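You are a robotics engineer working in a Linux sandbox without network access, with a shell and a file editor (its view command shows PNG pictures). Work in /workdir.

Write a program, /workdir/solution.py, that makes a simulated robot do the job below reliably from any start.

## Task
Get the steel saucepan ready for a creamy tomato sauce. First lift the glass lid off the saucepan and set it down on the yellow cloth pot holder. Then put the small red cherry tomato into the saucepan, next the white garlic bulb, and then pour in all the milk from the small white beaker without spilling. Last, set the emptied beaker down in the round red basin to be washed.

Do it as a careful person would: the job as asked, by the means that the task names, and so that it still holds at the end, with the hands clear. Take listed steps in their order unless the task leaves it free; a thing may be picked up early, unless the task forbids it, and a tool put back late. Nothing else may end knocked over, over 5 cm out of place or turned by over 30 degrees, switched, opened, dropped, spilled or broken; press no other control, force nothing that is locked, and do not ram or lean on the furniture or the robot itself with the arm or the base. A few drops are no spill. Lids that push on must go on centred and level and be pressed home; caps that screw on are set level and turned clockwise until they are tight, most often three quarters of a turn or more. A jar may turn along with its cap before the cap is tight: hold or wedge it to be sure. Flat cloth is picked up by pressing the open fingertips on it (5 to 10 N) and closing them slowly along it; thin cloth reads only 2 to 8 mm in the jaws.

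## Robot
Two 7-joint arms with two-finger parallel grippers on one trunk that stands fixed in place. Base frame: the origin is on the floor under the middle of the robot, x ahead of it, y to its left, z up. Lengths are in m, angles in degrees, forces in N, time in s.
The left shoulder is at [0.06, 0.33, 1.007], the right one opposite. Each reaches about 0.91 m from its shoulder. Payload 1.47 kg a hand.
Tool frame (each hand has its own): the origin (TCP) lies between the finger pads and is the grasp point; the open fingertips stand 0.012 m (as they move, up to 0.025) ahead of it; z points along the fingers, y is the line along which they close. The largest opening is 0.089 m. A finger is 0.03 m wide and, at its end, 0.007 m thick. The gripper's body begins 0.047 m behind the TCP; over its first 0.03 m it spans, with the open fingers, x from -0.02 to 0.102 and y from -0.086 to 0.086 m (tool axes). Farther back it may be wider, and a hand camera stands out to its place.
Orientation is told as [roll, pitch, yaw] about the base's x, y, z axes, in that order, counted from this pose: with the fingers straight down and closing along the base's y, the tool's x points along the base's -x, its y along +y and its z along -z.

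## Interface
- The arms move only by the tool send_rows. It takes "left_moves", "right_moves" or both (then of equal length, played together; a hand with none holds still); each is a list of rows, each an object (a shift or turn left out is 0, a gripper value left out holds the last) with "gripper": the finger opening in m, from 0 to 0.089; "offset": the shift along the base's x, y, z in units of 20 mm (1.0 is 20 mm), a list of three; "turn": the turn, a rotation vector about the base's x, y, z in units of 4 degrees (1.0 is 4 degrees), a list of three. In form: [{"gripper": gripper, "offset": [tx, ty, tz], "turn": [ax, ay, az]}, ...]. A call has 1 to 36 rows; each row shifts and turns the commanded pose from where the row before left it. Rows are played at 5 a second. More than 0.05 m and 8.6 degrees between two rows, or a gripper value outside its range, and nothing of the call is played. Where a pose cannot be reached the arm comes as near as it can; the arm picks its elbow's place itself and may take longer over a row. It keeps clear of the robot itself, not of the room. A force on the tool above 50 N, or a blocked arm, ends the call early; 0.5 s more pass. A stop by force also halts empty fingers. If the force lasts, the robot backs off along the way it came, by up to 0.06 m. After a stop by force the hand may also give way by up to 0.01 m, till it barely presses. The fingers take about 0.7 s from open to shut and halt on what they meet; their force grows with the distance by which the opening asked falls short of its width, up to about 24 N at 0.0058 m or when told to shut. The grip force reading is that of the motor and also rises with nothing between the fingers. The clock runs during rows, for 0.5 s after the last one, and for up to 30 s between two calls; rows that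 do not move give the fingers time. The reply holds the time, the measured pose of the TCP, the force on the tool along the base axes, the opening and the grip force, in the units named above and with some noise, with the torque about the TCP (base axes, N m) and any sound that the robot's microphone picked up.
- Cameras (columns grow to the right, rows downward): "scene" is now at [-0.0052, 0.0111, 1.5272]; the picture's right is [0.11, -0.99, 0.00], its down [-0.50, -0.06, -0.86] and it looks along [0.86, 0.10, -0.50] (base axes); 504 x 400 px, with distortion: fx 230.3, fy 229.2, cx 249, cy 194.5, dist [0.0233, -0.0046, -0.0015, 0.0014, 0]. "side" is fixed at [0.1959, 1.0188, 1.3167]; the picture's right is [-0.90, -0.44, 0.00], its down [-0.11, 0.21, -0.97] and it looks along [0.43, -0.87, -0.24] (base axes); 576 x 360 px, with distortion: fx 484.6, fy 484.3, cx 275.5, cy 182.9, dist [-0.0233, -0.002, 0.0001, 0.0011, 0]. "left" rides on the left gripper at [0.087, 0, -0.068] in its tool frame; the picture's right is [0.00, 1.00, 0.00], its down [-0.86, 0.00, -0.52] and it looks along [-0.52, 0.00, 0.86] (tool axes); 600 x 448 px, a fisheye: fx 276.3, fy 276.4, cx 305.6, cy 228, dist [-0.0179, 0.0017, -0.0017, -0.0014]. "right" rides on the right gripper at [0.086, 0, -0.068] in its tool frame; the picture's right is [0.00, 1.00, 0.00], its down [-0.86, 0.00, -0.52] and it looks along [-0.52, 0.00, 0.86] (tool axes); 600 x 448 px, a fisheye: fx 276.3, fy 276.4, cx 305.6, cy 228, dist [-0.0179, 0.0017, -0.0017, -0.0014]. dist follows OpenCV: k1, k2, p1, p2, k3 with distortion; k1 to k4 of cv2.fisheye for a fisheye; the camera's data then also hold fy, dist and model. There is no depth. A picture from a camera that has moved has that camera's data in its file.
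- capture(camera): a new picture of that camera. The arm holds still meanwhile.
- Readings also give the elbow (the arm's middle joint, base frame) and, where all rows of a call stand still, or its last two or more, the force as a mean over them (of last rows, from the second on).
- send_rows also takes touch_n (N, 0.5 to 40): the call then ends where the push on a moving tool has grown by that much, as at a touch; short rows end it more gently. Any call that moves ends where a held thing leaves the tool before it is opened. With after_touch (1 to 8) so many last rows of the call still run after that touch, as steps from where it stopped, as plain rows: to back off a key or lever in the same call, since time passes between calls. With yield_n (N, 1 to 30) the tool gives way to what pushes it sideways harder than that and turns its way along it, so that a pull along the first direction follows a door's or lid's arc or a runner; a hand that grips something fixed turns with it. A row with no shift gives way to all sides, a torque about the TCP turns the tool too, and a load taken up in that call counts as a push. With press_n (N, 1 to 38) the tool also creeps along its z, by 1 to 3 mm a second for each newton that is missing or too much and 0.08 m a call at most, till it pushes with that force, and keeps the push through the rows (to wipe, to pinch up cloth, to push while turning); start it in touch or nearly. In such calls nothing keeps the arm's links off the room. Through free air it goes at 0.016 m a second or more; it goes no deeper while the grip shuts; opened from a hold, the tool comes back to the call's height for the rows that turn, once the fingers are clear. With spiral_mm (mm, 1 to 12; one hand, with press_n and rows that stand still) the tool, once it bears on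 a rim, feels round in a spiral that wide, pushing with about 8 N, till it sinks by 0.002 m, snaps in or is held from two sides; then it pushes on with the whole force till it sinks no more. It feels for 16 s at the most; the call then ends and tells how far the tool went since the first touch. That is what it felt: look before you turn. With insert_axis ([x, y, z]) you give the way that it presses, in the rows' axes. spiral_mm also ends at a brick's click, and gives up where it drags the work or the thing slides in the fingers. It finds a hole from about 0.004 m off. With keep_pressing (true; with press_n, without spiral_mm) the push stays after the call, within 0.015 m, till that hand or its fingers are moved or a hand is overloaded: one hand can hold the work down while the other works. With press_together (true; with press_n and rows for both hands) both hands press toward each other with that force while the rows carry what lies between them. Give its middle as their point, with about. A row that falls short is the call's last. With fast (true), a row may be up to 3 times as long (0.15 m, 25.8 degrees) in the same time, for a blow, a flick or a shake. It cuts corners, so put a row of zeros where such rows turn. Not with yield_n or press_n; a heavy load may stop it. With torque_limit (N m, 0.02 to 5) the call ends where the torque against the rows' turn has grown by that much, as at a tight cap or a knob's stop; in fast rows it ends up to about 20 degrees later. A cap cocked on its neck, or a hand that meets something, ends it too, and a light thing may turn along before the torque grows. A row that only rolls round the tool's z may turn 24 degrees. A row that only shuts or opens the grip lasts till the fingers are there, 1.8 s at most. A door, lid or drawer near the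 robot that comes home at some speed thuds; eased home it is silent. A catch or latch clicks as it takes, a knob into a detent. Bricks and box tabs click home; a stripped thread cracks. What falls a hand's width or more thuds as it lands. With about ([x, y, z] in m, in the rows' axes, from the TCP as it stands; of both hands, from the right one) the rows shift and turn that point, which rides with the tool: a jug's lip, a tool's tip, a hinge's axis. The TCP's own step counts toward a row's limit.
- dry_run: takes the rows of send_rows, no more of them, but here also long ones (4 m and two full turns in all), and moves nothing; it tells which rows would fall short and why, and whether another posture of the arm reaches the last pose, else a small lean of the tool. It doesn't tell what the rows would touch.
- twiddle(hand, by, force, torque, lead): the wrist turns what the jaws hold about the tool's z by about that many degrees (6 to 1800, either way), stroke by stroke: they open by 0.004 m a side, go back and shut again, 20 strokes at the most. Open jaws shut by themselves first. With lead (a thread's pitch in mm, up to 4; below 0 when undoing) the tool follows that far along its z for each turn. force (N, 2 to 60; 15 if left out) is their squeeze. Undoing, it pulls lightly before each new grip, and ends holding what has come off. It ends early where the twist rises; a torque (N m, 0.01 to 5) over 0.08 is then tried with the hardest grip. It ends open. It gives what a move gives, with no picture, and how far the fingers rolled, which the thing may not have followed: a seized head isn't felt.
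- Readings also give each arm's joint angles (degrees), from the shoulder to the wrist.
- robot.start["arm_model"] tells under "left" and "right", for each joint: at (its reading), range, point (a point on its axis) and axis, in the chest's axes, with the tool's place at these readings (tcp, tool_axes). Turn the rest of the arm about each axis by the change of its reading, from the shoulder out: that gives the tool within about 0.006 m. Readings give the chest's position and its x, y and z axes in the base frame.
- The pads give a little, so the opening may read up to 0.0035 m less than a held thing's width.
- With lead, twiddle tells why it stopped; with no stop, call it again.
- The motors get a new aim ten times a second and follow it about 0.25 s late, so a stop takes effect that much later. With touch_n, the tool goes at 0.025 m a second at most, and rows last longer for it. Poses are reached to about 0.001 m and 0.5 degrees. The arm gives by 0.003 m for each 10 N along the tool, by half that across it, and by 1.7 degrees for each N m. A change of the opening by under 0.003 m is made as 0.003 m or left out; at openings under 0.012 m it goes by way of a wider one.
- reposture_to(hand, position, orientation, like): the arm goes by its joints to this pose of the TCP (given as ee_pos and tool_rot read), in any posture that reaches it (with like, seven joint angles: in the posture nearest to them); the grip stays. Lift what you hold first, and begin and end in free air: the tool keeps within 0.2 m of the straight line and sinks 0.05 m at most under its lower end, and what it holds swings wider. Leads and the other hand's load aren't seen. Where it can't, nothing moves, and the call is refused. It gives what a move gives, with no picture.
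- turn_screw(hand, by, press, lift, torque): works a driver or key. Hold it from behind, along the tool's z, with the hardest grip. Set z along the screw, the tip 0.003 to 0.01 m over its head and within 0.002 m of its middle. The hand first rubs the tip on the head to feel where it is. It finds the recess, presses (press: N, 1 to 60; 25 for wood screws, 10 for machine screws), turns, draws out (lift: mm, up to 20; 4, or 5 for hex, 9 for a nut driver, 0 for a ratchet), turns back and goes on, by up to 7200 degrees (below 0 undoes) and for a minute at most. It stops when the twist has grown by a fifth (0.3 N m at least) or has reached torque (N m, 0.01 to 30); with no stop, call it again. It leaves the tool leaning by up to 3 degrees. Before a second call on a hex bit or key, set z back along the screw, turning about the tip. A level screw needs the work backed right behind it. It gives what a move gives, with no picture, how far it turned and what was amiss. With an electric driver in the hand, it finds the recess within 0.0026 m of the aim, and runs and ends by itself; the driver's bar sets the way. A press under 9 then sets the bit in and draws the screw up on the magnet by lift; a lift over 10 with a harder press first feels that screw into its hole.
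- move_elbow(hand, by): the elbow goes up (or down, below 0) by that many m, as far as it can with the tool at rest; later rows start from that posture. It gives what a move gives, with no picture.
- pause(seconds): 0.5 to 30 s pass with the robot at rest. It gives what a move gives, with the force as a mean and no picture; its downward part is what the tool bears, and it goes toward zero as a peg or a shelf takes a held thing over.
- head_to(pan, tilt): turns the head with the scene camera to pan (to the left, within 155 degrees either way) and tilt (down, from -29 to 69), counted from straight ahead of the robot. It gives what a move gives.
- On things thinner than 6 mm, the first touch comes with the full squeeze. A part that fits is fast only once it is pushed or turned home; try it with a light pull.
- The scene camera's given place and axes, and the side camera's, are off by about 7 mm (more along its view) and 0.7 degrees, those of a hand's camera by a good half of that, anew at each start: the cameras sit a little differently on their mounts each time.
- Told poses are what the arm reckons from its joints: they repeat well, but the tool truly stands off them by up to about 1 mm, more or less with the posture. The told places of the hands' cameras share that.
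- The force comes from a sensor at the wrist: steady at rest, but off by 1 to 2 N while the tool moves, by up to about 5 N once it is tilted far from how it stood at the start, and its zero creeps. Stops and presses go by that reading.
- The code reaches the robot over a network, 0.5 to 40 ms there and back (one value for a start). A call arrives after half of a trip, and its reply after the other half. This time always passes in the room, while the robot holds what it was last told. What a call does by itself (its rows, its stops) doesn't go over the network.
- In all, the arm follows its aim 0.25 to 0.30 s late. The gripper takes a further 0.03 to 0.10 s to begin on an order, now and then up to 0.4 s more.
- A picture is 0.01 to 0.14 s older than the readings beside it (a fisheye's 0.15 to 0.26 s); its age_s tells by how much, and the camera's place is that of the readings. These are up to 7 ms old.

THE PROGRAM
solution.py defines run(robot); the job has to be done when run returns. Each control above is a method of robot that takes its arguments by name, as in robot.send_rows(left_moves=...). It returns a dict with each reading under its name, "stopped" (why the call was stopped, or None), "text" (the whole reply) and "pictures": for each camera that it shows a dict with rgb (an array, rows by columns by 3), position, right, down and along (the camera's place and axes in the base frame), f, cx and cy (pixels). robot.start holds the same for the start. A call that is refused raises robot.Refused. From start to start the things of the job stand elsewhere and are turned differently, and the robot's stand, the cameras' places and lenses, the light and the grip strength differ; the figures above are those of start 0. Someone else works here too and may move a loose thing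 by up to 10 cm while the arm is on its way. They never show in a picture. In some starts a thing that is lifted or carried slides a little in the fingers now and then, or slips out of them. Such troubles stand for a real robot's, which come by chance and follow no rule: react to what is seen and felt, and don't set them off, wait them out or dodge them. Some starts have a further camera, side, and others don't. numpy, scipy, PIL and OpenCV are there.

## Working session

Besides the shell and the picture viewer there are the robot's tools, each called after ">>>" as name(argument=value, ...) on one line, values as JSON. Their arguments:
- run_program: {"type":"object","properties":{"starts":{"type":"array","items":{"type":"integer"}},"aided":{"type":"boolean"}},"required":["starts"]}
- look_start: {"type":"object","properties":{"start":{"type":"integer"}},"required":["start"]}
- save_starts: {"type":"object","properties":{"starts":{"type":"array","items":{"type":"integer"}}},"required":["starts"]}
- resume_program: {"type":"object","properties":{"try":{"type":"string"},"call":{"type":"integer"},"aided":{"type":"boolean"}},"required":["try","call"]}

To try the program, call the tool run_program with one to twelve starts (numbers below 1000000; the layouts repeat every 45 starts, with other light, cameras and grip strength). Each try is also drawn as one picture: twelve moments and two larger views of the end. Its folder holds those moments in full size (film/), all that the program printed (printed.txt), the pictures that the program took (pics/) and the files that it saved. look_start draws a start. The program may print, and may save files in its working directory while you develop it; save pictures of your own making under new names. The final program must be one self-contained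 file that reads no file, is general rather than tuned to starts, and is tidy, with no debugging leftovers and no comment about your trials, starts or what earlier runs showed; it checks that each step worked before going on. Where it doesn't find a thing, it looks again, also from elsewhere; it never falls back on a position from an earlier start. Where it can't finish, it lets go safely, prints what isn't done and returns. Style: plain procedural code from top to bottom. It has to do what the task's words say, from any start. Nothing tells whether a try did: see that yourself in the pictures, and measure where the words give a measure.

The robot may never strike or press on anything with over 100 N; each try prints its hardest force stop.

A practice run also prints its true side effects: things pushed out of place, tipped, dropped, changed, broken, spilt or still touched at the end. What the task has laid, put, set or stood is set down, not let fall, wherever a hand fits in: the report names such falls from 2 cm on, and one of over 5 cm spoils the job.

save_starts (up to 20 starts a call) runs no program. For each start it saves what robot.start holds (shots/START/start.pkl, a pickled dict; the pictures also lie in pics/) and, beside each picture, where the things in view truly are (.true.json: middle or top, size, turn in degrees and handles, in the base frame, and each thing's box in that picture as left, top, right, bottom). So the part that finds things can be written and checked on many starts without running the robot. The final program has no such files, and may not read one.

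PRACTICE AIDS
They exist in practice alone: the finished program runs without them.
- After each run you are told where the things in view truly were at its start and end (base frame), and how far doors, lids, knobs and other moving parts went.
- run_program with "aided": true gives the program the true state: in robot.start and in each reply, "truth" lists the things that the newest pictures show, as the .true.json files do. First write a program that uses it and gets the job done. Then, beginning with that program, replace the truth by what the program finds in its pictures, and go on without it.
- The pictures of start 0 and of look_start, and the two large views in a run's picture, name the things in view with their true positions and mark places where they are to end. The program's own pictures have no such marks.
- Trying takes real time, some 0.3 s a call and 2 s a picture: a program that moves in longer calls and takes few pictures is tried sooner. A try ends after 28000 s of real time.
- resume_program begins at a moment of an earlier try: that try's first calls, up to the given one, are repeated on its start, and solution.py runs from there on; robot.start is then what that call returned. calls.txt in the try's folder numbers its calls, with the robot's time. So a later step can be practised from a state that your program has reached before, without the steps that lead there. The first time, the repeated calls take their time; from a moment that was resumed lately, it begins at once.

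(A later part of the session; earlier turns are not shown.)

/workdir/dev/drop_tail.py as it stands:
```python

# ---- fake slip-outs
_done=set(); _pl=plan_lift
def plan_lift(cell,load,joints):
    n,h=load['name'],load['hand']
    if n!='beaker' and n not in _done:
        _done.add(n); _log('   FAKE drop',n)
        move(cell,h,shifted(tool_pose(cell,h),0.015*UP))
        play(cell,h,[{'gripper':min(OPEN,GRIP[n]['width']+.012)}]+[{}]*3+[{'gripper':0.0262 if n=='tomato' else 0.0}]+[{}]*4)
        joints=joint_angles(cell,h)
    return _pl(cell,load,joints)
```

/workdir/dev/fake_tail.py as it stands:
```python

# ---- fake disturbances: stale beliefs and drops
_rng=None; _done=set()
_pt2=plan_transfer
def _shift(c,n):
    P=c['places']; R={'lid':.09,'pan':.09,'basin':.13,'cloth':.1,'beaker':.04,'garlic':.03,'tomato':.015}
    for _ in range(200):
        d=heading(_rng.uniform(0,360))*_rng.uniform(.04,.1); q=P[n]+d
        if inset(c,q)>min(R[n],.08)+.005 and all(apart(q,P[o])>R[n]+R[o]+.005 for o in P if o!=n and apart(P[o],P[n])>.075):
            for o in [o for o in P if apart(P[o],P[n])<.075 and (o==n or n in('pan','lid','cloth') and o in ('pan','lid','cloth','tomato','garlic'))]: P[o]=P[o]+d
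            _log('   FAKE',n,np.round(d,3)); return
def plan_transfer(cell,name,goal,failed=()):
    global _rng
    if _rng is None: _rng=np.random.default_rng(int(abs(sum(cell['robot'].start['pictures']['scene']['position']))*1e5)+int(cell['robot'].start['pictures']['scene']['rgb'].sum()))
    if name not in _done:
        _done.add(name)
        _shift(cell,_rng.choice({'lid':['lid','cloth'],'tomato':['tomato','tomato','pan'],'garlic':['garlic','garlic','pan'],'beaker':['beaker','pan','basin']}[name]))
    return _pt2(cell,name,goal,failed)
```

```bash
cd /workdir && ls && ls runs | tail -60
```

```text
__pycache__
dev
pics
runs
shots
solution.py
start0
012_start102
012_start103
012_start104
012_start105
012_start106
012_start107
012_start116
012_start117
012_start132
012_start133
013_start14
013_start4
013_start41
013_start70
013_start72
013_start84
014_start47
014_start48
014_start50
014_start52
014_start63
014_start67
014_start72
014_start74
014_start78
014_start81
014_start86
014_start89
015_start45
015_start46
015_start48
015_start49
015_start53
015_start54
015_start55
015_start56
015_start57
015_start59
015_start60
015_start86
016_start57
017_start57
017_start61
017_start62
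017_start64
017_start65
017_start66
018_start4506
018_start4513
018_start4523
018_start4524
018_start4526
018_start4528
018_start4530
018_start4531
018_start4532
018_start4534
018_start4535
018_start4537
019_start4506
```

```bash
cd /workdir && cat dev/build.sh && wc -l dev/p*.py && cat dev/p1_head.py dev/p2_arm.py
```

```text
#!/bin/bash
# build.sh [aid] [log]
cd /workdir; see=dev/p3_see.py; tail=""
for a in "$@"; do [ $a = aid ] && see=dev/aid_see.py; [ $a = log ] && tail=dev/log_tail.py; [ $a = fake ] && tail="dev/log_tail.py dev/fake_tail.py"; [ $a = drop ] && tail="dev/log_tail.py dev/drop_tail.py"; done
cat dev/p1_head.py dev/p2_arm.py $see dev/p4_plan.py dev/p5_job.py $tail > solution.py
python3 -m py_compile solution.py && wc -l solution.py
   92 dev/p1_head.py
  324 dev/p2_arm.py
  333 dev/p3_see.py
  214 dev/p4_plan.py
  243 dev/p5_job.py
   51 dev/planbench.py
   58 dev/probe_lib.py
   15 dev/probe_station.py
 1330 total
"""Get the saucepan ready: lid onto the pot holder, tomato and garlic into the pan,
milk poured in, beaker into the basin.

All that is known of the robot and the counter lives in one dict, `cell`. A place is
the middle of a thing's foot in the base frame; a pose is (TCP, tool axes as columns);
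a route is a list of poses. Lengths are in m, angles in degrees unless said otherwise.
"""
import functools
import itertools

import cv2
import numpy as np
from scipy.spatial.transform import Rotation

UP = np.array([0.0, 0.0, 1.0])
FINGERS_DOWN = np.diag([-1.0, 1.0, -1.0])
OTHER = {"left": "right", "right": "left"}
OPEN = 0.089
HAND_CAMERA = np.array([0.087, 0.0, -0.068])

# The kitchen: the counter's height, thickness and depth, and the wall shelf above it.
COUNTER = 0.90
SLAB = 0.04
COUNTER_DEPTH = 0.60
SHELF_UNDERSIDE = 1.41
SHELF_SETBACK = 0.17

# Where the hands survey the counter from: (hand, distance to the left, distance in from the edge).
STATIONS = [("left", 0.13, -0.03), ("right", -0.2, -0.03), ("right", 0.0, -0.03), ("right", -0.4, 0.0),
            ("left", -0.05, 0.0), ("left", 0.35, 0.0), ("left", 0.15, 0.1), ("right", -0.15, 0.1)]
STATION_HEIGHT = 0.29

# Ways for a swinging arm to pass over things and under the shelf: (raising of the shoulder, folding of the elbow).
DETOURS = [(0, 0), (6, 0), (12, 18), (12, 0), (20, 30), (20, 15), (20, 0), (30, 45), (30, 20), (30, 0)]

# The job's steps as (thing, goal); the beaker is emptied into the pan on its way.
STEPS = [("lid", "cloth"), ("tomato", "pan"), ("garlic", "pan"), ("beaker", "basin")]

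# The things of the job, each after those that it may stand on or be hidden by.
THINGS = ("basin", "pan", "lid", "cloth", "beaker", "tomato", "garlic")

# Round things as (radius, height) lines, and half the thickness of those lines.
BODY = {
    "pan": ([(0.080, 0.010), (0.082, 0.094), (0.087, 0.095)], 0.002),
    "basin": ([(0.075, 0.005), (0.128, 0.070)], 0.002),
    "beaker": ([(0.028, 0.002), (0.033, 0.070), (0.036, 0.083), (0.0, 0.083)], 0.002),
    "lid": ([(0.076, 0.005), (0.085, 0.012), (0.04, 0.027), (0.0, 0.031), (0.0, 0.054), (0.015, 0.054)], 0.005),
    "garlic": ([(0.006, 0.022), (0.0, 0.029)], 0.022),
    "tomato": ([(0.001, 0.013), (0.0, 0.014)], 0.014),
}

# Circles (radius, height) that show as edges in a picture.
RIMS = {
    "pan": [(0.081, 0.090), (0.088, 0.093)],
    "basin": [(0.1315, 0.071)],
    "beaker": [(0.035, 0.085), (0.0408, 0.085)],
    "lid": [(0.079, 0.011), (0.0895, 0.011), (0.02, 0.054)],
}

# Height above the counter at which a thing comes to rest in or on another.
FLOOR = {"counter": 0.0, "pan": 0.003, "basin": 0.004, "cloth": 0.010}
LID_ON_PAN = 0.086
PAN_RIM = 0.097
BEAKER_RIM = (0.036, 0.085)
CLOTH = np.array([0.198, 0.1, 0.008])
FIRST_LIFT = 0.025
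POUR_TILT = 110
POUR_POSES = 16
LAST_BIT = 0.012  # the end of each set-down, made by touch

# How each thing is held: the height gripped, its width there, the opening on the way in, how far
# the fingertips reach below that height, how far from the pads' lower edge it sits, the room kept
# under it in case it slides, the height it travels at, and the tool pitches in order of liking.
GRIP = {
    "lid": dict(height=0.052, width=0.040, opening=0.075, drop=0.0145, edge=0.010, slack=0.012, travel=0.132,
                pitches=(45, 38, 55, 31, 25)),
    "tomato": dict(height=0.013, width=0.028, opening=0.055, drop=0.011, edge=0.015, slack=0.0, travel=0.12,
                   pitches=(90, 83, 76)),
    "garlic": dict(height=0.022, width=0.056, opening=0.082, drop=0.011, edge=0.015, slack=0.0, travel=0.12,
                   pitches=(83, 90, 76, 69)),
    "beaker": dict(height=0.052, width=0.073, opening=OPEN, drop=0.016, edge=0.015, slack=0.012, travel=0.147,
                   pitches=(39, 35, 31, 27)),
}
FROM_THE_SIDE = ("lid", "beaker")


class Stuck(Exception):
    """A step of the job cannot be completed."""


class Setback(Stuck):
    """An attempt has failed, and another may be made."""


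# ---------------------------------------------------------------- the arms' geometry

def turn_matrix(vector):
    return cv2.Rodrigues(vector)[0]


def turn_between(a, b):
    """The rotation vector (radians) that takes axes a to axes b."""
    return cv2.Rodrigues(b @ a.T)[0].ravel()


def heading(azimuth):
    return np.array([np.cos(np.radians(azimuth)), np.sin(np.radians(azimuth)), 0.0 * azimuth])


def bearing(vector):
    return np.degrees(np.arctan2(vector[1], vector[0]))


def apart(a, b):
    """Distance of two places as seen from above."""
    return float(np.hypot(a[0] - b[0], a[1] - b[1]))


def aim(azimuth, pitch, roll=0.0):
    """Tool axes with the fingers pitched down by `pitch`; without roll the camera is on top."""
    first, second, third = np.radians([azimuth, 90 + pitch, 180 + roll])
    return turn_matrix(first * UP) @ turn_matrix(np.array([0.0, second, 0.0])) @ turn_matrix(third * UP)


def read_arm(start, hand):
    told = start["arm_model"][hand]
    chest, axes = np.array(start["chest position"]), np.array(start["chest axes"])
    joint_axes = np.array(told["axis"]) @ axes
    return dict(at=np.radians(told["at"]), range=np.radians(told["range"]),
                points=chest + np.array(told["point"]) @ axes,
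                axes=joint_axes / np.linalg.norm(joint_axes, axis=1, keepdims=True),
                tcp=chest + np.array(told["tcp"]) @ axes,
                tool=Rotation.from_matrix((np.array(told["tool_axes"]) @ axes).T).as_matrix())


def forward(arm, joints):
    """The tool's pose, and a point on and the direction of each joint's axis."""
    turn, shift, points, axes = np.eye(3), np.zeros(3), [], []
    for point, axis, angle in zip(arm["points"], arm["axes"], joints - arm["at"]):
        points.append(turn @ point + shift)
        axes.append(turn @ axis)
        turn = turn @ turn_matrix(axis * angle)
        shift = points[-1] - turn @ point
    return (turn @ arm["tcp"] + shift, turn @ arm["tool"]), np.array(points), np.array(axes)


def inverse(arm, joints, pose):
    """Joint angles (radians) for a pose by the least motion from `joints`, or None."""
    for _ in range(25):
        (tcp, tool), points, axes = forward(arm, joints)
        error = np.concatenate([pose[0] - tcp, turn_between(tool, pose[1])])
        if np.abs(error).max() < 5e-4:
            return joints
        jacobian = np.vstack([np.cross(axes, tcp - points).T, axes.T])
        step = jacobian.T @ np.linalg.solve(jacobian @ jacobian.T + 1e-4 * np.eye(6), error)
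        joints = joints + step * min(1.0, 0.4 / np.abs(step).max())
    return None


def within_stretch(arm, pose):
    """Whether the wrist, which circles the tool's axis, can be near enough to the shoulder."""
    shoulder = (arm["points"][0] - pose[0]) @ pose[1]
    return np.hypot(np.hypot(shoulder[0], shoulder[1]) - 0.076, shoulder[2] + 0.247) < 0.645


def posture(arm, pose):
    """The posture for a pose with the elbow up and the wrist not flipped over, or None."""
    wrist = pose[0] - 0.25 * pose[1][:, 2] - arm["points"][0]
    swing = np.radians(bearing(wrist + 0.1 * (pose[0] - arm["points"][0]))) * arm["axes"][0][2]
    for lean, bend in (0.0, 0.7), (-0.6, 1.3), (0.5, 0.3):
        joints = inverse(arm, np.array([swing, lean, 0.0, 1.9, 0.0, bend, 0.0]), pose)
        if joints is None or abs(joints[4]) < 1.9:
            return joints
    return None


def blend(a, b, share):
    """The pose that share of the way from pose a to pose b."""
    return a[0] + share * (b[0] - a[0]), turn_matrix(share * turn_between(a[1], b[1])) @ a[1]


def steps_between(a, b, metres, degrees):
    turn = np.degrees(np.linalg.norm(turn_between(a[1], b[1])))
    return int(np.ceil(max(np.linalg.norm(b[0] - a[0]) / metres, turn / degrees, 1)))


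def shifted(pose, shift):
    return pose[0] + shift, pose[1]


def fingertips(opening):
    """How far ahead of the TCP the fingertips stand."""
    return np.interp(opening, [0.0, 0.03, 0.056, 0.075, OPEN], [0.025, 0.024, 0.021, 0.0165, 0.012])


def chain(corners, spacing):
    corners = np.array(corners, float)
    return np.vstack([np.linspace(a, b, int(np.linalg.norm(b - a) / spacing) + 2)
                      for a, b in zip(corners, corners[1:])])


def tool_balls(opening):
    """The gripper as balls (x, y, z, radius) in the tool frame."""
    tip, pad = fingertips(opening), opening / 2
    knuckle = [np.interp(opening, [0.03, 0.056, OPEN], v) for v in ([0.065, 0.075, 0.086], [-0.048, -0.055, -0.07])]
    finger = chain([(0.012, pad + 0.004, tip - 0.003, 0.003), (0.012, pad + 0.010, tip - 0.015, 0.003),
                    (0.012, pad + 0.014, tip - 0.045, 0.003), (0.005, knuckle[0] - 0.003, knuckle[1], 0.003),
                    (0.005, 0.05, knuckle[1] - 0.04, 0.003)], 0.009)
    palm = chain([(0.017, 0.0, -0.055, 0.008), (0.017, 0.043, -0.055, 0.008), (0.022, 0.03, -0.15, 0.014)], 0.014)
    quarter = np.vstack([finger, palm])
    middle = chain([(0.095, 0, -0.08, 0.019), (0.02, 0, -0.13, 0.016),
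                    (0, 0, -0.17, 0.042), (0, 0, -0.26, 0.045)], 0.02)
    housing = chain([(-0.05, -0.008, -0.086, 0.009), (-0.05, -0.008, -0.114, 0.009),
                     (-0.05, 0.008, -0.114, 0.009), (-0.05, 0.008, -0.086, 0.009)], 0.01)
    return np.vstack([quarter * (x, y, 1, 1) for x in (1, -1) for y in (1, -1)] + [middle, housing])


def thing_balls(name, grip_point, grip_axes):
    """A held thing as balls in the tool frame; `grip_axes` are the tool's when it stood upright."""
    line, thickness = BODY[name]
    rings = [heading(angle) * radius + UP * (height - GRIP[name]["height"])
             for radius, height in chain(line, 0.015) for angle in np.linspace(0, 360, int(radius * 350) + 2)[1:]]
    return np.c_[np.array(rings) @ grip_axes + grip_point, np.full(len(rings), thickness)]


def placed(balls, pose):
    return np.column_stack([balls[:, :3] @ pose[1].T + pose[0], balls[:, 3]])


def link_balls(points, axes):
    """The forearm and wrist as balls in the base frame."""
    forearm = points[3] + np.outer([0, 0.2, 0.4, 0.6, 0.8], points[5] - points[3])
    centres = np.vstack([forearm, points[5] + np.outer([-0.03, 0.03], axes[5]), points[6]])
    return np.column_stack([centres, np.full(len(centres), 0.048)])


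def inset(cell, points):
    """How far in from the counter's front edge these points lie."""
    return np.asarray(points)[..., :3] @ cell["inward"] - cell["edge"]


def gap_to_things(cell, balls, skip=()):
    """The least distance between these balls and the things on the counter, up to 0.08."""
    least = 0.08
    for name, place in cell["places"].items():
        if name in skip or name not in BODY:
            continue
        line, thickness = np.array(BODY[name][0]), BODY[name][1]
        flat = np.hypot(balls[:, 0] - place[0], balls[:, 1] - place[1]) + 1j * (balls[:, 2] - place[2])
        near = np.maximum(flat.real - line[:, 0].max(), flat.imag - line[:, 1].max()) < least + thickness + balls[:, 3]
        if near.any():
            corners = line[:, :1] + 1j * line[:, 1:]
            offsets, sides = flat[near] - corners[:-1], np.diff(corners, axis=0)
            gaps = np.abs(offsets - np.clip((offsets / sides).real, 0, 1) * sides) - balls[near, 3]
            least = min(least, gaps.min() - thickness)
    return least


def gap_to_room(cell, balls):
    """The least distance between these balls and the counter or the shelf."""
    depth, height = inset(cell, balls), balls[:, 2]
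    to_counter = np.hypot(np.maximum(-depth, 0), np.maximum(height - COUNTER, 0))
    to_shelf = np.hypot(np.maximum(SHELF_SETBACK - depth, 0), np.maximum(SHELF_UNDERSIDE - height, 0))
    return (np.minimum(to_counter, to_shelf) - balls[:, 3]).min()


def crowding(gap):
    """The cost of a gap between the hand, or its load, and a thing."""
    return np.inf if gap < 0.002 else max(0, 0.022 - gap) / 0.005


def strain(cell, hand, joints, balls, skip=()):
    """The cost of a posture: zero with room to spare, infinite at a limit or a collision."""
    arm = cell["arms"][hand]
    if joints is None:
        return np.inf
    pose, points, axes = forward(arm, joints)
    links = link_balls(points, axes)
    to_limit = np.degrees(np.minimum(joints - arm["range"][:, 0], arm["range"][:, 1] - joints).min())
    bend = np.degrees(joints[3])
    link_gap = min(gap_to_room(cell, links), gap_to_things(cell, links, skip))
    if to_limit < 5 or bend < 28 or link_gap < 0.008:
        return np.inf
    # Near a singular posture the arm trembles enough to slop the milk.
    steadiness = np.linalg.svd(np.hstack([np.cross(axes, pose[0] - points) / 0.3, axes]), compute_uv=False)[-1]
    return (max(0, 20 - to_limit) / 10 + (max(0, 62 - bend) / 6) ** 2 + max(0, 0.03 - link_gap) / 0.01
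            + (max(0, 0.22 - steadiness) / 0.055) ** 2 + crowding(gap_to_things(cell, placed(balls, pose), skip)))


def rehearse(cell, hand, joints, route, balls, skip=(), limit=np.inf):
    """The worst strain along a route, from `joints` if given; infinite once it reaches `limit`."""
    arm = cell["arms"][hand]
    if crowding(gap_to_things(cell, placed(balls, route[-1]), skip)) >= limit:
        return np.inf
    if not all(within_stretch(arm, pose) for pose in route):
        return np.inf
    joints, worst = posture(arm, route[0]) if joints is None else joints, 0.0
    if joints is None:
        return np.inf
    for a, b in zip([forward(arm, joints)[0]] + route, route):
        count = steps_between(a, b, 0.02, 10)
        for step in range(1, count + 1):
            joints = inverse(arm, joints, blend(a, b, step / count))
            worst = max(worst, strain(cell, hand, joints, balls, skip))
            if worst >= limit:
                return np.inf
    return worst


# ---------------------------------------------------------------- moving the arms

def tool_pose(cell, hand):
    turn = Rotation.from_euler("xyz", cell["now"][hand + "_tool_rot"], degrees=True)
    return np.array(cell["now"][hand + "_ee_pos"]), turn.as_matrix() @ FINGERS_DOWN


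def joint_angles(cell, hand):
    return np.radians(cell["now"][hand + "_joint angles"])


def width(cell, hand):
    return cell["now"][hand + "_width"]


def rows_through(poses):
    return [{"offset": ((b[0] - a[0]) / 0.02).tolist(), "turn": (np.degrees(turn_between(a[1], b[1])) / 4).tolist()}
            for a, b in zip(poses, poses[1:])]


def play(cell, hand, rows, **options):
    """Send rows; tell whether all of them were played."""
    for first in range(0, len(rows), 36):
        cell["now"] = cell["robot"].send_rows(**{hand + "_moves": rows[first:first + 36]}, **options)
        if cell["now"]["stopped"]:
            return False
    return True


def move(cell, hand, goal, pace=1.0, **options):
    """Go straight to a pose, easing in and out; tell whether the tool got there."""
    start = tool_pose(cell, hand)
    count = steps_between(start, goal, 0.022 * pace, 4.5 * pace) + 1
    count = max(min(count, 36), steps_between(start, goal, 0.03, 5.3))
    shares = (1 - np.cos(np.linspace(0, np.pi, count + 1))) / 2
    played = play(cell, hand, rows_through([blend(start, goal, share) for share in shares]), **options)
    return played and steps_between(tool_pose(cell, hand), goal, 0.008, 4) == 1


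def creep(cell, hand, shift, force):
    """Move slowly until the tool bears on something; tell whether it did."""
    count = int(np.ceil(np.linalg.norm(shift) / 0.0015))
    return not play(cell, hand, [{"offset": (shift / count / 0.02).tolist()}] * count, touch_n=force)


def set_opening(cell, hand, opening):
    """Bring the fingers to an opening in small steps."""
    count = int(abs(opening - width(cell, hand)) / 0.012) + 1
    values = np.linspace(width(cell, hand), opening, count + 1)[1:]
    play(cell, hand, [{"gripper": float(np.clip(value, 0, OPEN))} for value in values] + [{}] * 2)


def swing_is_free(cell, hand, start, end):
    balls = tool_balls(OPEN)
    for share in np.linspace(0, 1, 25)[2:]:
        pose, points, axes = forward(cell["arms"][hand], start + share * (end - start))
        everything = np.vstack([placed(balls, pose), link_balls(points, axes)])
        if min(gap_to_room(cell, everything), gap_to_things(cell, everything)) < 0.008:
            return False
    return True


def swing_by_joints(cell, hand, end, leg_size):
    """Go to a posture in short legs, so that the arm keeps to the way that was checked; tell whether it got there."""
    start = joint_angles(cell, hand)
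    legs = int(np.abs(end - start)[:6].max() / np.radians(leg_size)) + 1
    for joints in np.linspace(start, end, legs + 1)[1:]:
        tcp, tool = forward(cell["arms"][hand], joints)[0]
        angles = Rotation.from_matrix(tool @ FINGERS_DOWN).as_euler("xyz", degrees=True)
        try:
            cell["now"] = cell["robot"].reposture_to(hand=hand, position=tcp.tolist(), orientation=angles.tolist(),
                                                     like=np.degrees(joints).tolist())
        except cell["robot"].Refused:
            return False
        if cell["now"]["stopped"]:
            raise Setback(f"the {hand} arm was stopped: {cell['now']['stopped']}")
    return True


def swing(cell, hand, pose):
    """Take the empty hand to a pose in the elbow-up posture, raising or folding the arm on the way if need be."""
    end = posture(cell["arms"][hand], pose)
    for (lift, fold), leg_size in itertools.product(DETOURS, (50, 15)):
        start, detour = joint_angles(cell, hand), np.radians([0, -lift, 0, fold, 0, 0, 0])
        way = [start, start + detour, end + detour, end] if lift else [start, end]
        if (all(swing_is_free(cell, hand, a, b) for a, b in zip(way, way[1:]))
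                and all(swing_by_joints(cell, hand, joints, leg_size) for joints in way[1:])):
            return
    raise Setback(f"the {hand} arm has no free way")


def park(cell, hand):
    """Fold the arm out to its own side, clear of the counter and of the head's view."""
    if hand in cell["parked"]:
        return
    azimuth = bearing(cell["inward"]) + (65 if hand == "left" else -65)
    shoulder = cell["arms"][hand]["points"][0]
    swing(cell, hand, (shoulder + 0.34 * heading(azimuth) + 0.17 * UP, aim(azimuth, 70)))
    cell["parked"].add(hand)


def bring(cell, hand, pose):
    """Park the other arm and bring this one out."""
    park(cell, OTHER[hand])
    cell["parked"].discard(hand)
    swing(cell, hand, pose)
```

```bash
cd /workdir && cat dev/p4_plan.py
```

```text
# ---------------------------------------------------------------- choosing hands, grips and routes

def cheapest(options, judge):
    """Of (cost, option) pairs, the cheapest once judge(option, limit) is added; (inf, None) if none will do."""
    best = np.inf, None
    for cost, option in sorted(options, key=lambda pair: pair[0]):
        if cost >= best[0] - 0.2:
            break
        cost += judge(option, best[0] - cost)
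        if cost < best[0]:
            best = cost, option
    return best


def outward(cell, hand, place):
    return bearing(place - cell["arms"][hand]["points"][0])


def grip_point(name, pitch):
    """Where in the tool frame a thing is held, with the fingers as deep as its shape allows."""
    grip, angle = GRIP[name], np.radians(pitch)
    past = (grip["drop"] - grip["edge"] * np.cos(angle)) / np.sin(angle)
    return np.array([grip["edge"] - 0.015, 0.0, fingertips(grip["width"]) - past])


def holding_pose(name, place, point, axes):
    return place + UP * GRIP[name]["height"] - axes @ point, axes


def foot_of(load, pose):
    return pose[0] + pose[1] @ load["point"] - UP * GRIP[load["name"]]["height"]


def tool_turns(cell, hand, place, pitch, side):
    """(cost, tool axes) for holding a thing at a place: with the wrist bent to one side, or from above if that is 0."""
    azimuth = outward(cell, hand, place)
    if side:
        return [(abs(turn - 30) / 40, aim(azimuth + side * turn, pitch)) for turn in range(-10, 101, 10)]
    return [(abs(roll) / 90, aim(azimuth, pitch, roll)) for roll in range(-120, 121, 15)
            if abs(np.sin(np.radians(roll))) * (90 - pitch) < 11]


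def hover_over(cell, hand, pose):
    """The pose from which a hand looks at a grip and comes down to it."""
    pull = pose[1][:, 2] * (1, 1, 0) * 0.05 + heading(outward(cell, hand, pose[0])) * 0.035
    return pose[0] * (1, 1, 0) - pull + UP * max(pose[0][2] + 0.07, COUNTER + 0.16), pose[1]


def way_in(cell, hand, pose):
    return [hover_over(cell, hand, pose), shifted(pose, -0.05 * pose[1][:, 2]), pose]


def plan_pick(cell, name, place, hand, pitch, side):
    """(cost, route) for the open hand, from hovering down to the grip."""
    point, balls = grip_point(name, pitch), tool_balls(GRIP[name]["opening"])
    options = [(cost, way_in(cell, hand, holding_pose(name, place, point, axes)))
               for cost, axes in tool_turns(cell, hand, place, pitch, side)]
    return cheapest(options, lambda route, limit: rehearse(
        cell, hand, None, route + [shifted(route[-1], FIRST_LIFT * UP), route[0]], balls, [name], limit))


def load_of(name, hand, pitch, side, slide=0.0):
    """What is to be known of a thing that is held in this grip and has slid down in it by `slide`."""
    axes = aim(0, pitch)
    point = grip_point(name, pitch) - slide * axes[2]
    balls = np.vstack([tool_balls(GRIP[name]["width"] + 0.008), thing_balls(name, point, axes)])
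    return dict(name=name, hand=hand, pitch=pitch, side=side, point=point, upright=axes[2], balls=balls,
                slide=slide, slack=GRIP[name]["slack"])


def travel_height(name):
    return COUNTER + GRIP[name]["travel"]


def plan_lift(cell, load, joints):
    """(cost, route) that raises a load to where it passes over the other things."""
    name, hand = load["name"], load["hand"]
    pose = forward(cell["arms"][hand], joints)[0]
    rise = max(0, travel_height(name) - foot_of(load, pose)[2]) * UP
    back = -heading(outward(cell, hand, pose[0]))
    options = [(pull / 0.05, [shifted(pose, rise + pull * back)]) for pull in (0.0, 0.025, 0.05, 0.075)]
    return cheapest(options, lambda route, limit: rehearse(cell, hand, joints, route, load["balls"], [name], limit))


def spots_in(cell, hand, name, goal, place):
    """(cost, place) for the spots of a goal where a thing may be set down; the tomato leaves room for the garlic."""
    radii = {"cloth": (0.012,), "basin": (0.015, 0.03), "pan": (0.01, 0.02, 0.035, 0.045), "counter": ()}[goal]
    liked = 0.045 if (name, goal) == ("tomato", "pan") else 0.0
    azimuth = outward(cell, hand, place)
    shifts = [0 * UP] + [radius * heading(azimuth + turn) for radius in radii for turn in range(0, 360, 45)]
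    return [(abs(np.linalg.norm(shift) - liked) / 0.012, (place + shift) * (1, 1, 0) + UP * (COUNTER + FLOOR[goal]))
            for shift in shifts]


def plan_place(cell, load, goal, place, joints=None):
    """(cost, route) to where the goal is in view past the load, on over it and nearly down; from `joints` if given."""
    name, hand, options = load["name"], load["hand"], []
    pitches = [load["pitch"]] if load["side"] else [90, 83, 76, 69, 62]
    skip = [name, "tomato"] if goal == "pan" else [name]
    for (cost, spot), pitch in itertools.product(spots_in(cell, hand, name, goal, place), pitches):
        for turn_cost, axes in tool_turns(cell, hand, spot, pitch, load["side"]):
            near = holding_pose(name, spot + UP * LAST_BIT, load["point"], axes)
            above = holding_pose(name, spot + UP * (travel_height(name) - spot[2]), load["point"], axes)
            if within_stretch(cell["arms"][hand], above):
                tight = crowding(gap_to_things(cell, placed(load["balls"], shifted(near, -0.004 * UP)), skip))
                extra = turn_cost + abs(pitch - load["pitch"]) / 40 + 1.5 * tight
                if (name, goal) == ("garlic", "pan"):
                    extra += 15 * max(0, 1 - np.hypot(*((cell["places"]["tomato"] - spot) @ axes)[:2] / (0.05, 0.065)))
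                route = [shifted(above, -0.08 * axes[:, 2] * (1, 1, 0)), above, near]
                options.append((cost + extra, (tight, route)))

    def judge(option, limit):
        tight, route = option
        return max(0, rehearse(cell, hand, joints, route, load["balls"], skip, limit + tight) - tight)

    cost, option = cheapest(options, judge)
    return cost, option and option[1]


def pouring_pose(cell, load, balls, axes, offset):
    """The lowest pose with these axes in which the beaker's lip is over the pan, `offset` from its middle."""
    mouth = axes @ load["upright"]
    downhill = mouth * mouth[2] - UP
    rim_middle = axes @ load["point"] + mouth * (BEAKER_RIM[1] - GRIP["beaker"]["height"])
    lip = rim_middle + BEAKER_RIM[0] * downhill / np.linalg.norm(downhill)
    flow = mouth * (1, 1, 0) / np.hypot(mouth[0], mouth[1])
    pose = cell["places"]["pan"] - 0.008 * flow + offset + UP * (PAN_RIM + 0.012) - lip, axes
    while (gap := gap_to_things(cell, placed(balls, pose), ["beaker"])) < 0.02:
        pose = shifted(pose, (0.022 - gap) * UP)
    return pose


def plan_pour(cell, load, joints=None):
    """(cost, route) from upright beside the pan, with the pan in view, through the roll that turns the mouth down."""
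    pan, hand = cell["places"]["pan"], load["hand"]
    pitches = load["pitch"], min(load["pitch"], 64 - load["pitch"])
    sines, cosines = np.sin(np.radians(pitches)), np.cos(np.radians(pitches))
    full_roll = np.degrees(np.arccos((np.cos(np.radians(POUR_TILT)) - sines.prod()) / cosines.prod()))
    slid = load["point"] - GRIP["beaker"]["slack"] * load["upright"]
    balls = np.vstack([load["balls"], thing_balls("beaker", slid, aim(0, load["pitch"]))])
    options = [(abs(turn - 30) / 40 + short / 0.015, (outward(cell, hand, pan) + load["side"] * turn, sense, short))
               for turn in range(0, 91, 15) for sense in (1, -1) for short in (0.0, 0.015, 0.03)]

    def route_for(way, sense, short):
        poses = [pouring_pose(cell, load, balls, aim(way, pitch, sense * roll), -short * heading(way))
                 for pitch, roll in zip(np.linspace(*pitches, POUR_POSES), np.linspace(10, full_roll, POUR_POSES))]
        beside = pan * (1, 1, 0) - 0.06 * heading(way) + 0.085 * heading(way + 90 * sense)
        upright = holding_pose("beaker", beside + travel_height("beaker") * UP, load["point"], aim(way, load["pitch"]))
        return [upright] + poses

    cost, option = cheapest(options, lambda option, limit: rehearse(
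        cell, hand, joints, route_for(*option), load["balls"], ["beaker"], limit))
    return cost, option and route_for(*option)


def free_spots(cell, name):
    """(cost, place) for bare spots of the counter among the other things."""
    along, spots = np.cross(UP, cell["inward"]), []
    sides = [place @ along for place in cell["places"].values()]
    body = thing_balls(name, UP * GRIP[name]["height"], np.eye(3))
    for depth, side in itertools.product(np.arange(0.045, 0.3, 0.02), np.arange(min(sides), max(sides), 0.02)):
        spot = (cell["edge"] + depth) * cell["inward"] + side * along + UP * COUNTER
        room = gap_to_things(cell, placed(body, (spot, np.eye(3))), [name])
        covered = any(apart(spot, cell["places"][other]) < 0.135 for other in ("cloth", "basin", "pan"))
        if room > 0.02 and not covered and inset(cell, body[:, :3] + spot).min() > 0.012:
            spots.append((max(0, 0.07 - room) / 0.012 + max(0, 0.1 - depth) / 0.025, spot))
    return spots


def stretch(cell, hand, place):
    """The cost of a place far from a hand's shoulder."""
    return max(0, apart(place, cell["arms"][hand]["points"][0]) - 0.64) / 0.03


def plan_transfer(cell, name, goal, failed=()):
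    """(grip, None) for taking a thing to its goal, or (grip, spot) for leaving it where it can be taken on from.

    A grip is (hand, pitch, side); those that have failed are liked less."""
    grips = [(0.4 * rank + 1.5 * failed.count((hand, pitch, side)), (hand, pitch, side))
             for hand in OTHER for rank, pitch in enumerate(GRIP[name]["pitches"])
             for side in ((1, -1) if name in FROM_THE_SIDE else (0,))]
    here = cell["places"][name]

    @functools.cache
    def finishing(grip):
        load = load_of(name, *grip)
        cost = plan_place(cell, load, goal, cell["places"][goal])[0]
        return min(cost, 15) + plan_pour(cell, load)[0] if name == "beaker" and not cell["poured"] else cost

    def best_grip(start, then):
        def judge(grip, limit):
            cost = plan_pick(cell, name, start, *grip)[0]
            return cost + then(grip) if cost < limit else np.inf
        return cheapest(grips, judge)

    def first_leg(spot):
        return best_grip(here, lambda grip: plan_place(cell, load_of(name, *grip), "counter", spot)[0])

    def both_legs(spot, limit):
        cost = best_grip(spot, finishing)[0]
        return cost + first_leg(spot)[0] if cost < limit else np.inf

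    cost, grip = best_grip(here, finishing)
    if cost > 11:
        spots = [(price + sum(stretch(cell, hand, spot) for hand in OTHER), spot)
                 for price, spot in free_spots(cell, name)]
        relay_cost, spot = cheapest(sorted(spots, key=lambda pair: pair[0])[:12], both_legs)
        if relay_cost + 4 < cost:
            return first_leg(spot)[1], spot
    if grip is None:
        raise Stuck(f"no hand can take the {name} to the {goal}")
    return grip, None
```

```bash
cd /workdir && cat dev/p5_job.py
```

```text
# ---------------------------------------------------------------- handling things

def is_empty(cell, hand):
    return cell["now"][hand + "_grip_force"] < 1.2 or width(cell, hand) < 0.004


def close_on(cell, hand, name):
    """Shut the fingers on a thing, on the soft tomato only until they bear lightly; tell whether they hold it."""
    for opening in (0.0262, 0.0252, 0.024, 0.022) if name == "tomato" else (0.0,):
        set_opening(cell, hand, GRIP[name]["width"] + 0.007)
        play(cell, hand, [{"gripper": opening}] + [{}] * 4)
        if cell["now"][hand + "_grip_force"] > 3.2:
            break
    return not is_empty(cell, hand) and abs(width(cell, hand) - GRIP[name]["width"]) < 0.008


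def back_off(cell, hand, distance=0.05):
    """Draw the open hand back along its fingers, then up to where it overlooks the things."""
    pose = tool_pose(cell, hand)
    if pose[0][2] < COUNTER + 0.155:
        if distance:
            pose = shifted(pose, -distance * pose[1][:, 2])
            move(cell, hand, pose, pace=0.6)
        move(cell, hand, shifted(pose, UP * max(0.03, COUNTER + 0.16 - pose[0][2])))


def let_go(cell, height):
    """Open the fingers, note the load's place at this height above the counter, and clear the hand away."""
    load, cell["load"] = cell["load"], None
    name, hand = load["name"], load["hand"]
    cell["places"][name] = foot_of(load, tool_pose(cell, hand)) * (1, 1, 0) + UP * (COUNTER + height)
    cell["doubts"][name] = np.inf
    in_pan = not load["side"] and lies_in(cell, name, "pan")
    set_opening(cell, hand, min(OPEN, GRIP[name]["width"] + (0.009 if in_pan else 0.025)))
    back_off(cell, hand, 0.0 if in_pan else 0.05)


def check_hold(cell):
    """Raise Setback if the load has left the fingers, which after a stop get the time to shut."""
    load = cell["load"]
    if cell["now"]["stopped"]:
        cell["now"] = cell["robot"].pause(seconds=0.7)
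    if is_empty(cell, load["hand"]):
        let_go(cell, 0.0)
        raise Setback(f"the {load['name']} slipped out")


def check_seat(cell, view):
    """Note how far the beaker has slid down in the fingers; raise Setback if that is too far to pour."""
    load = cell["load"]
    foot = foot_of(load, tool_pose(cell, load["hand"])) + load["slide"] * UP
    score, place = held_beaker(view, foot)
    if score > 0.5 and foot[2] - place[2] < 0.016:
        load.update(load_of("beaker", load["hand"], load["pitch"], load["side"], max(0.0, foot[2] - place[2])))
    else:
        load["slack"] = 0.045
        if not cell["poured"]:
            raise Setback("the beaker sits badly in the fingers")


def carry(cell, route, pace=0.6, **options):
    """Follow a route with the load; tell whether it got through."""
    for pose in route:
        arrived = move(cell, cell["load"]["hand"], pose, pace, **options)
        check_hold(cell)
        if not arrived:
            return False
    return True


def reach_for(cell, name, grip):
    """Bring the open fingers around a thing, looking before each leg of the way."""
    hand, place, balls = grip[0], cell["places"][name], tool_balls(GRIP[name]["opening"])
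    route = plan_pick(cell, name, place, *grip)[1]
    bring(cell, hand, route[0])
    set_opening(cell, hand, GRIP[name]["opening"])
    for pose, touch in (route[1], 8), (route[2], 5), (route[2], 5):
        seen = name in look(cell, hand) or is_hidden(cell, hand, name)
        pose = shifted(pose, cell["places"][name] - place)
        if not seen or np.linalg.norm(cell["places"][name] - place) > 0.02:
            trouble = f"the {name} is not where it was"
        elif min(gap_to_things(cell, placed(balls, blend(tool_pose(cell, hand), pose, share)), [name])
                 for share in (0.25, 0.5, 0.75, 1.0)) < 0:
            trouble = f"something stands in the way to the {name}"
        elif not move(cell, hand, pose, 0.6, touch_n=touch):
            trouble = f"the hand met something on its way to the {name}"
        else:
            continue
        back_off(cell, hand)
        raise Setback(trouble)


def pick_up(cell, name, grip):
    """Grip a thing and lift it gently clear of the others."""
    hand = grip[0]
    reach_for(cell, name, grip)
    if not close_on(cell, hand, name):
        set_opening(cell, hand, GRIP[name]["opening"])
        back_off(cell, hand)
        raise Setback(f"the fingers missed the {name}")
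    load = cell["load"] = load_of(name, *grip)
    carry(cell, [shifted(tool_pose(cell, hand), FIRST_LIFT * UP)], pace=0.3)
    route = plan_lift(cell, load, joint_angles(cell, hand))[1]
    if route is None or not carry(cell, route, pace=0.3):
        raise Setback(f"the {name} cannot be lifted there")
    if name == "beaker":
        check_seat(cell, hand_view(cell, hand))


def come_to(cell, goal, plan, last):
    """Carry the load along plan(joints), all but its `last` poses, until the goal is seen where it was planned for.

    Return those last poses."""
    load = cell["load"]
    hand = load["hand"]
    for _ in range(4):
        place, slide = cell["places"][goal], load["slide"]
        route = plan(joint_angles(cell, hand))[1]
        if route is None or not carry(cell, route[:-last]):
            break
        view = hand_view(cell, hand)
        if load["name"] == "beaker":
            check_seat(cell, view)
        if goal not in look(cell, hand, view=view):
            raise Setback(f"the {goal} is not where it was")
        shift = cell["places"][goal] - place
        if np.linalg.norm(shift) < 0.012 and abs(load["slide"] - slide) < 0.005:
            return [shifted(pose, shift) for pose in route[-last:]]
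    raise Setback(f"the {load['name']} cannot be brought to the {goal}")


def set_down(cell, route, goal):
    """Lower the load along a route until it is felt to stand, and let go."""
    load = cell["load"]
    name, hand = load["name"], load["hand"]
    if not carry(cell, route[:-1]):
        raise Setback(f"the hand did not get through with the {name}")
    touched = not carry(cell, route[-1:], pace=0.5, touch_n=5) or creep(cell, hand, -UP * (LAST_BIT + 0.018), 3)
    check_hold(cell)
    if not touched or tool_pose(cell, hand)[0][2] > route[-1][0][2] + 0.008 + load["slack"]:
        carry(cell, route[-2:-1])
        raise Setback(f"the {name} did not come to stand on the {goal}")
    let_go(cell, FLOOR[goal])


def put_aside(cell, spot):
    """Set the load down on the counter: at `spot`, else on a bare spot near it, else right where it is."""
    load = cell["load"]
    spots = sorted(free_spots(cell, load["name"]), key=lambda pair: pair[0] + apart(pair[1], spot) / 0.1)
    for place in [spot] + [place for _, place in spots[:20]]:
        route = plan_place(cell, load, "counter", place, joint_angles(cell, load["hand"]))[1]
        try:
            if route:
                set_down(cell, route, "counter")
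        except Setback as setback:
            print(f"Trying again: {setback}.")
        if not cell["load"]:
            return
    creep(cell, load["hand"], UP * (COUNTER - 0.02 - foot_of(load, tool_pose(cell, load["hand"]))[2]), 3)
    let_go(cell, 0.0)


def pour(cell):
    """Empty the held beaker into the pan; tip it a second time if milk still shows in it."""
    load = cell["load"]
    hand = load["hand"]
    for _ in range(2):
        route = come_to(cell, "pan", functools.partial(plan_pour, cell, load), POUR_POSES)
        upright = tool_pose(cell, hand)
        poses = [blend(a, b, share) for a, b in zip(route, route[1:]) for share in np.arange(5) / 5] + route[-1:]
        tipped = carry(cell, route[:1]) and play(cell, hand, rows_through(poses) + [{}] * 15)
        check_hold(cell)
        reached = int(np.argmin([steps_between(pose, tool_pose(cell, hand), 0.002, 0.5) for pose in poses]))
        play(cell, hand, rows_through([tool_pose(cell, hand)] + poses[reached::-2]))
        carry(cell, [upright])
        if not tipped:
            raise Setback("the beaker could not be tipped all the way")
        if is_drained(cell):
            break
    else:
        print("Some milk may be left in the beaker.")
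    cell["poured"] = True


# ---------------------------------------------------------------- the job

def lies_in(cell, name, goal):
    room = {"cloth": 0.03, "pan": 0.075, "basin": 0.06}[goal]
    return apart(cell["places"][name], cell["places"][goal]) < room


def transfer(cell, name, goal):
    """Take a thing to its goal, the beaker by way of the pan, until a picture shows it there."""
    failed = []
    for _ in range(10):
        grip, spot = plan_transfer(cell, name, goal, failed)
        in_doubt = [name]
        try:
            pick_up(cell, name, grip)
            if spot is not None:
                put_aside(cell, spot)
            else:
                if name == "beaker" and not cell["poured"]:
                    pour(cell)
                set_down(cell, come_to(cell, goal, lambda joints: plan_place(
                    cell, cell["load"], goal, cell["places"][goal], joints), 2), goal)
        except Setback as setback:
            print(f"Trying again: {setback}.")
            failed.append(grip)
            if cell["load"]:
                put_aside(cell, cell["places"][name])
                in_doubt += [goal, "pan"]
        find(cell, in_doubt, grip[0])
        if lies_in(cell, name, goal) and (name != "beaker" or cell["poured"]):
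            return
    raise Stuck(f"the {name} does not get to the {goal}")


def run(robot):
    cell = dict(robot=robot, now=robot.start, arms={hand: read_arm(robot.start, hand) for hand in OTHER},
                cameras=dict.fromkeys(OTHER, (0.5, np.zeros(3))), places={}, doubts=dict.fromkeys(THINGS, np.inf),
                parked=set(), load=None, poured=False)
    steps = list(STEPS)
    try:
        find_counter(cell)
        for hand in OTHER:
            park(cell, hand)
        find(cell, THINGS)
        while steps:
            transfer(cell, *steps[0])
            steps.pop(0)
    except (Stuck, robot.Refused) as trouble:
        undone = [f"the {name} to the {goal}" for name, goal in steps] + ([] if cell["poured"] else ["the milk"])
        print(f"Giving up: {trouble}. Not done: {', '.join(undone)}.")
    try:
        if cell["load"]:
            put_aside(cell, cell["places"][cell["load"]["name"]])
        for hand in OTHER:
            park(cell, hand)
    except (Stuck, robot.Refused) as trouble:
        print(f"The hands are not cleared away: {trouble}.")
```

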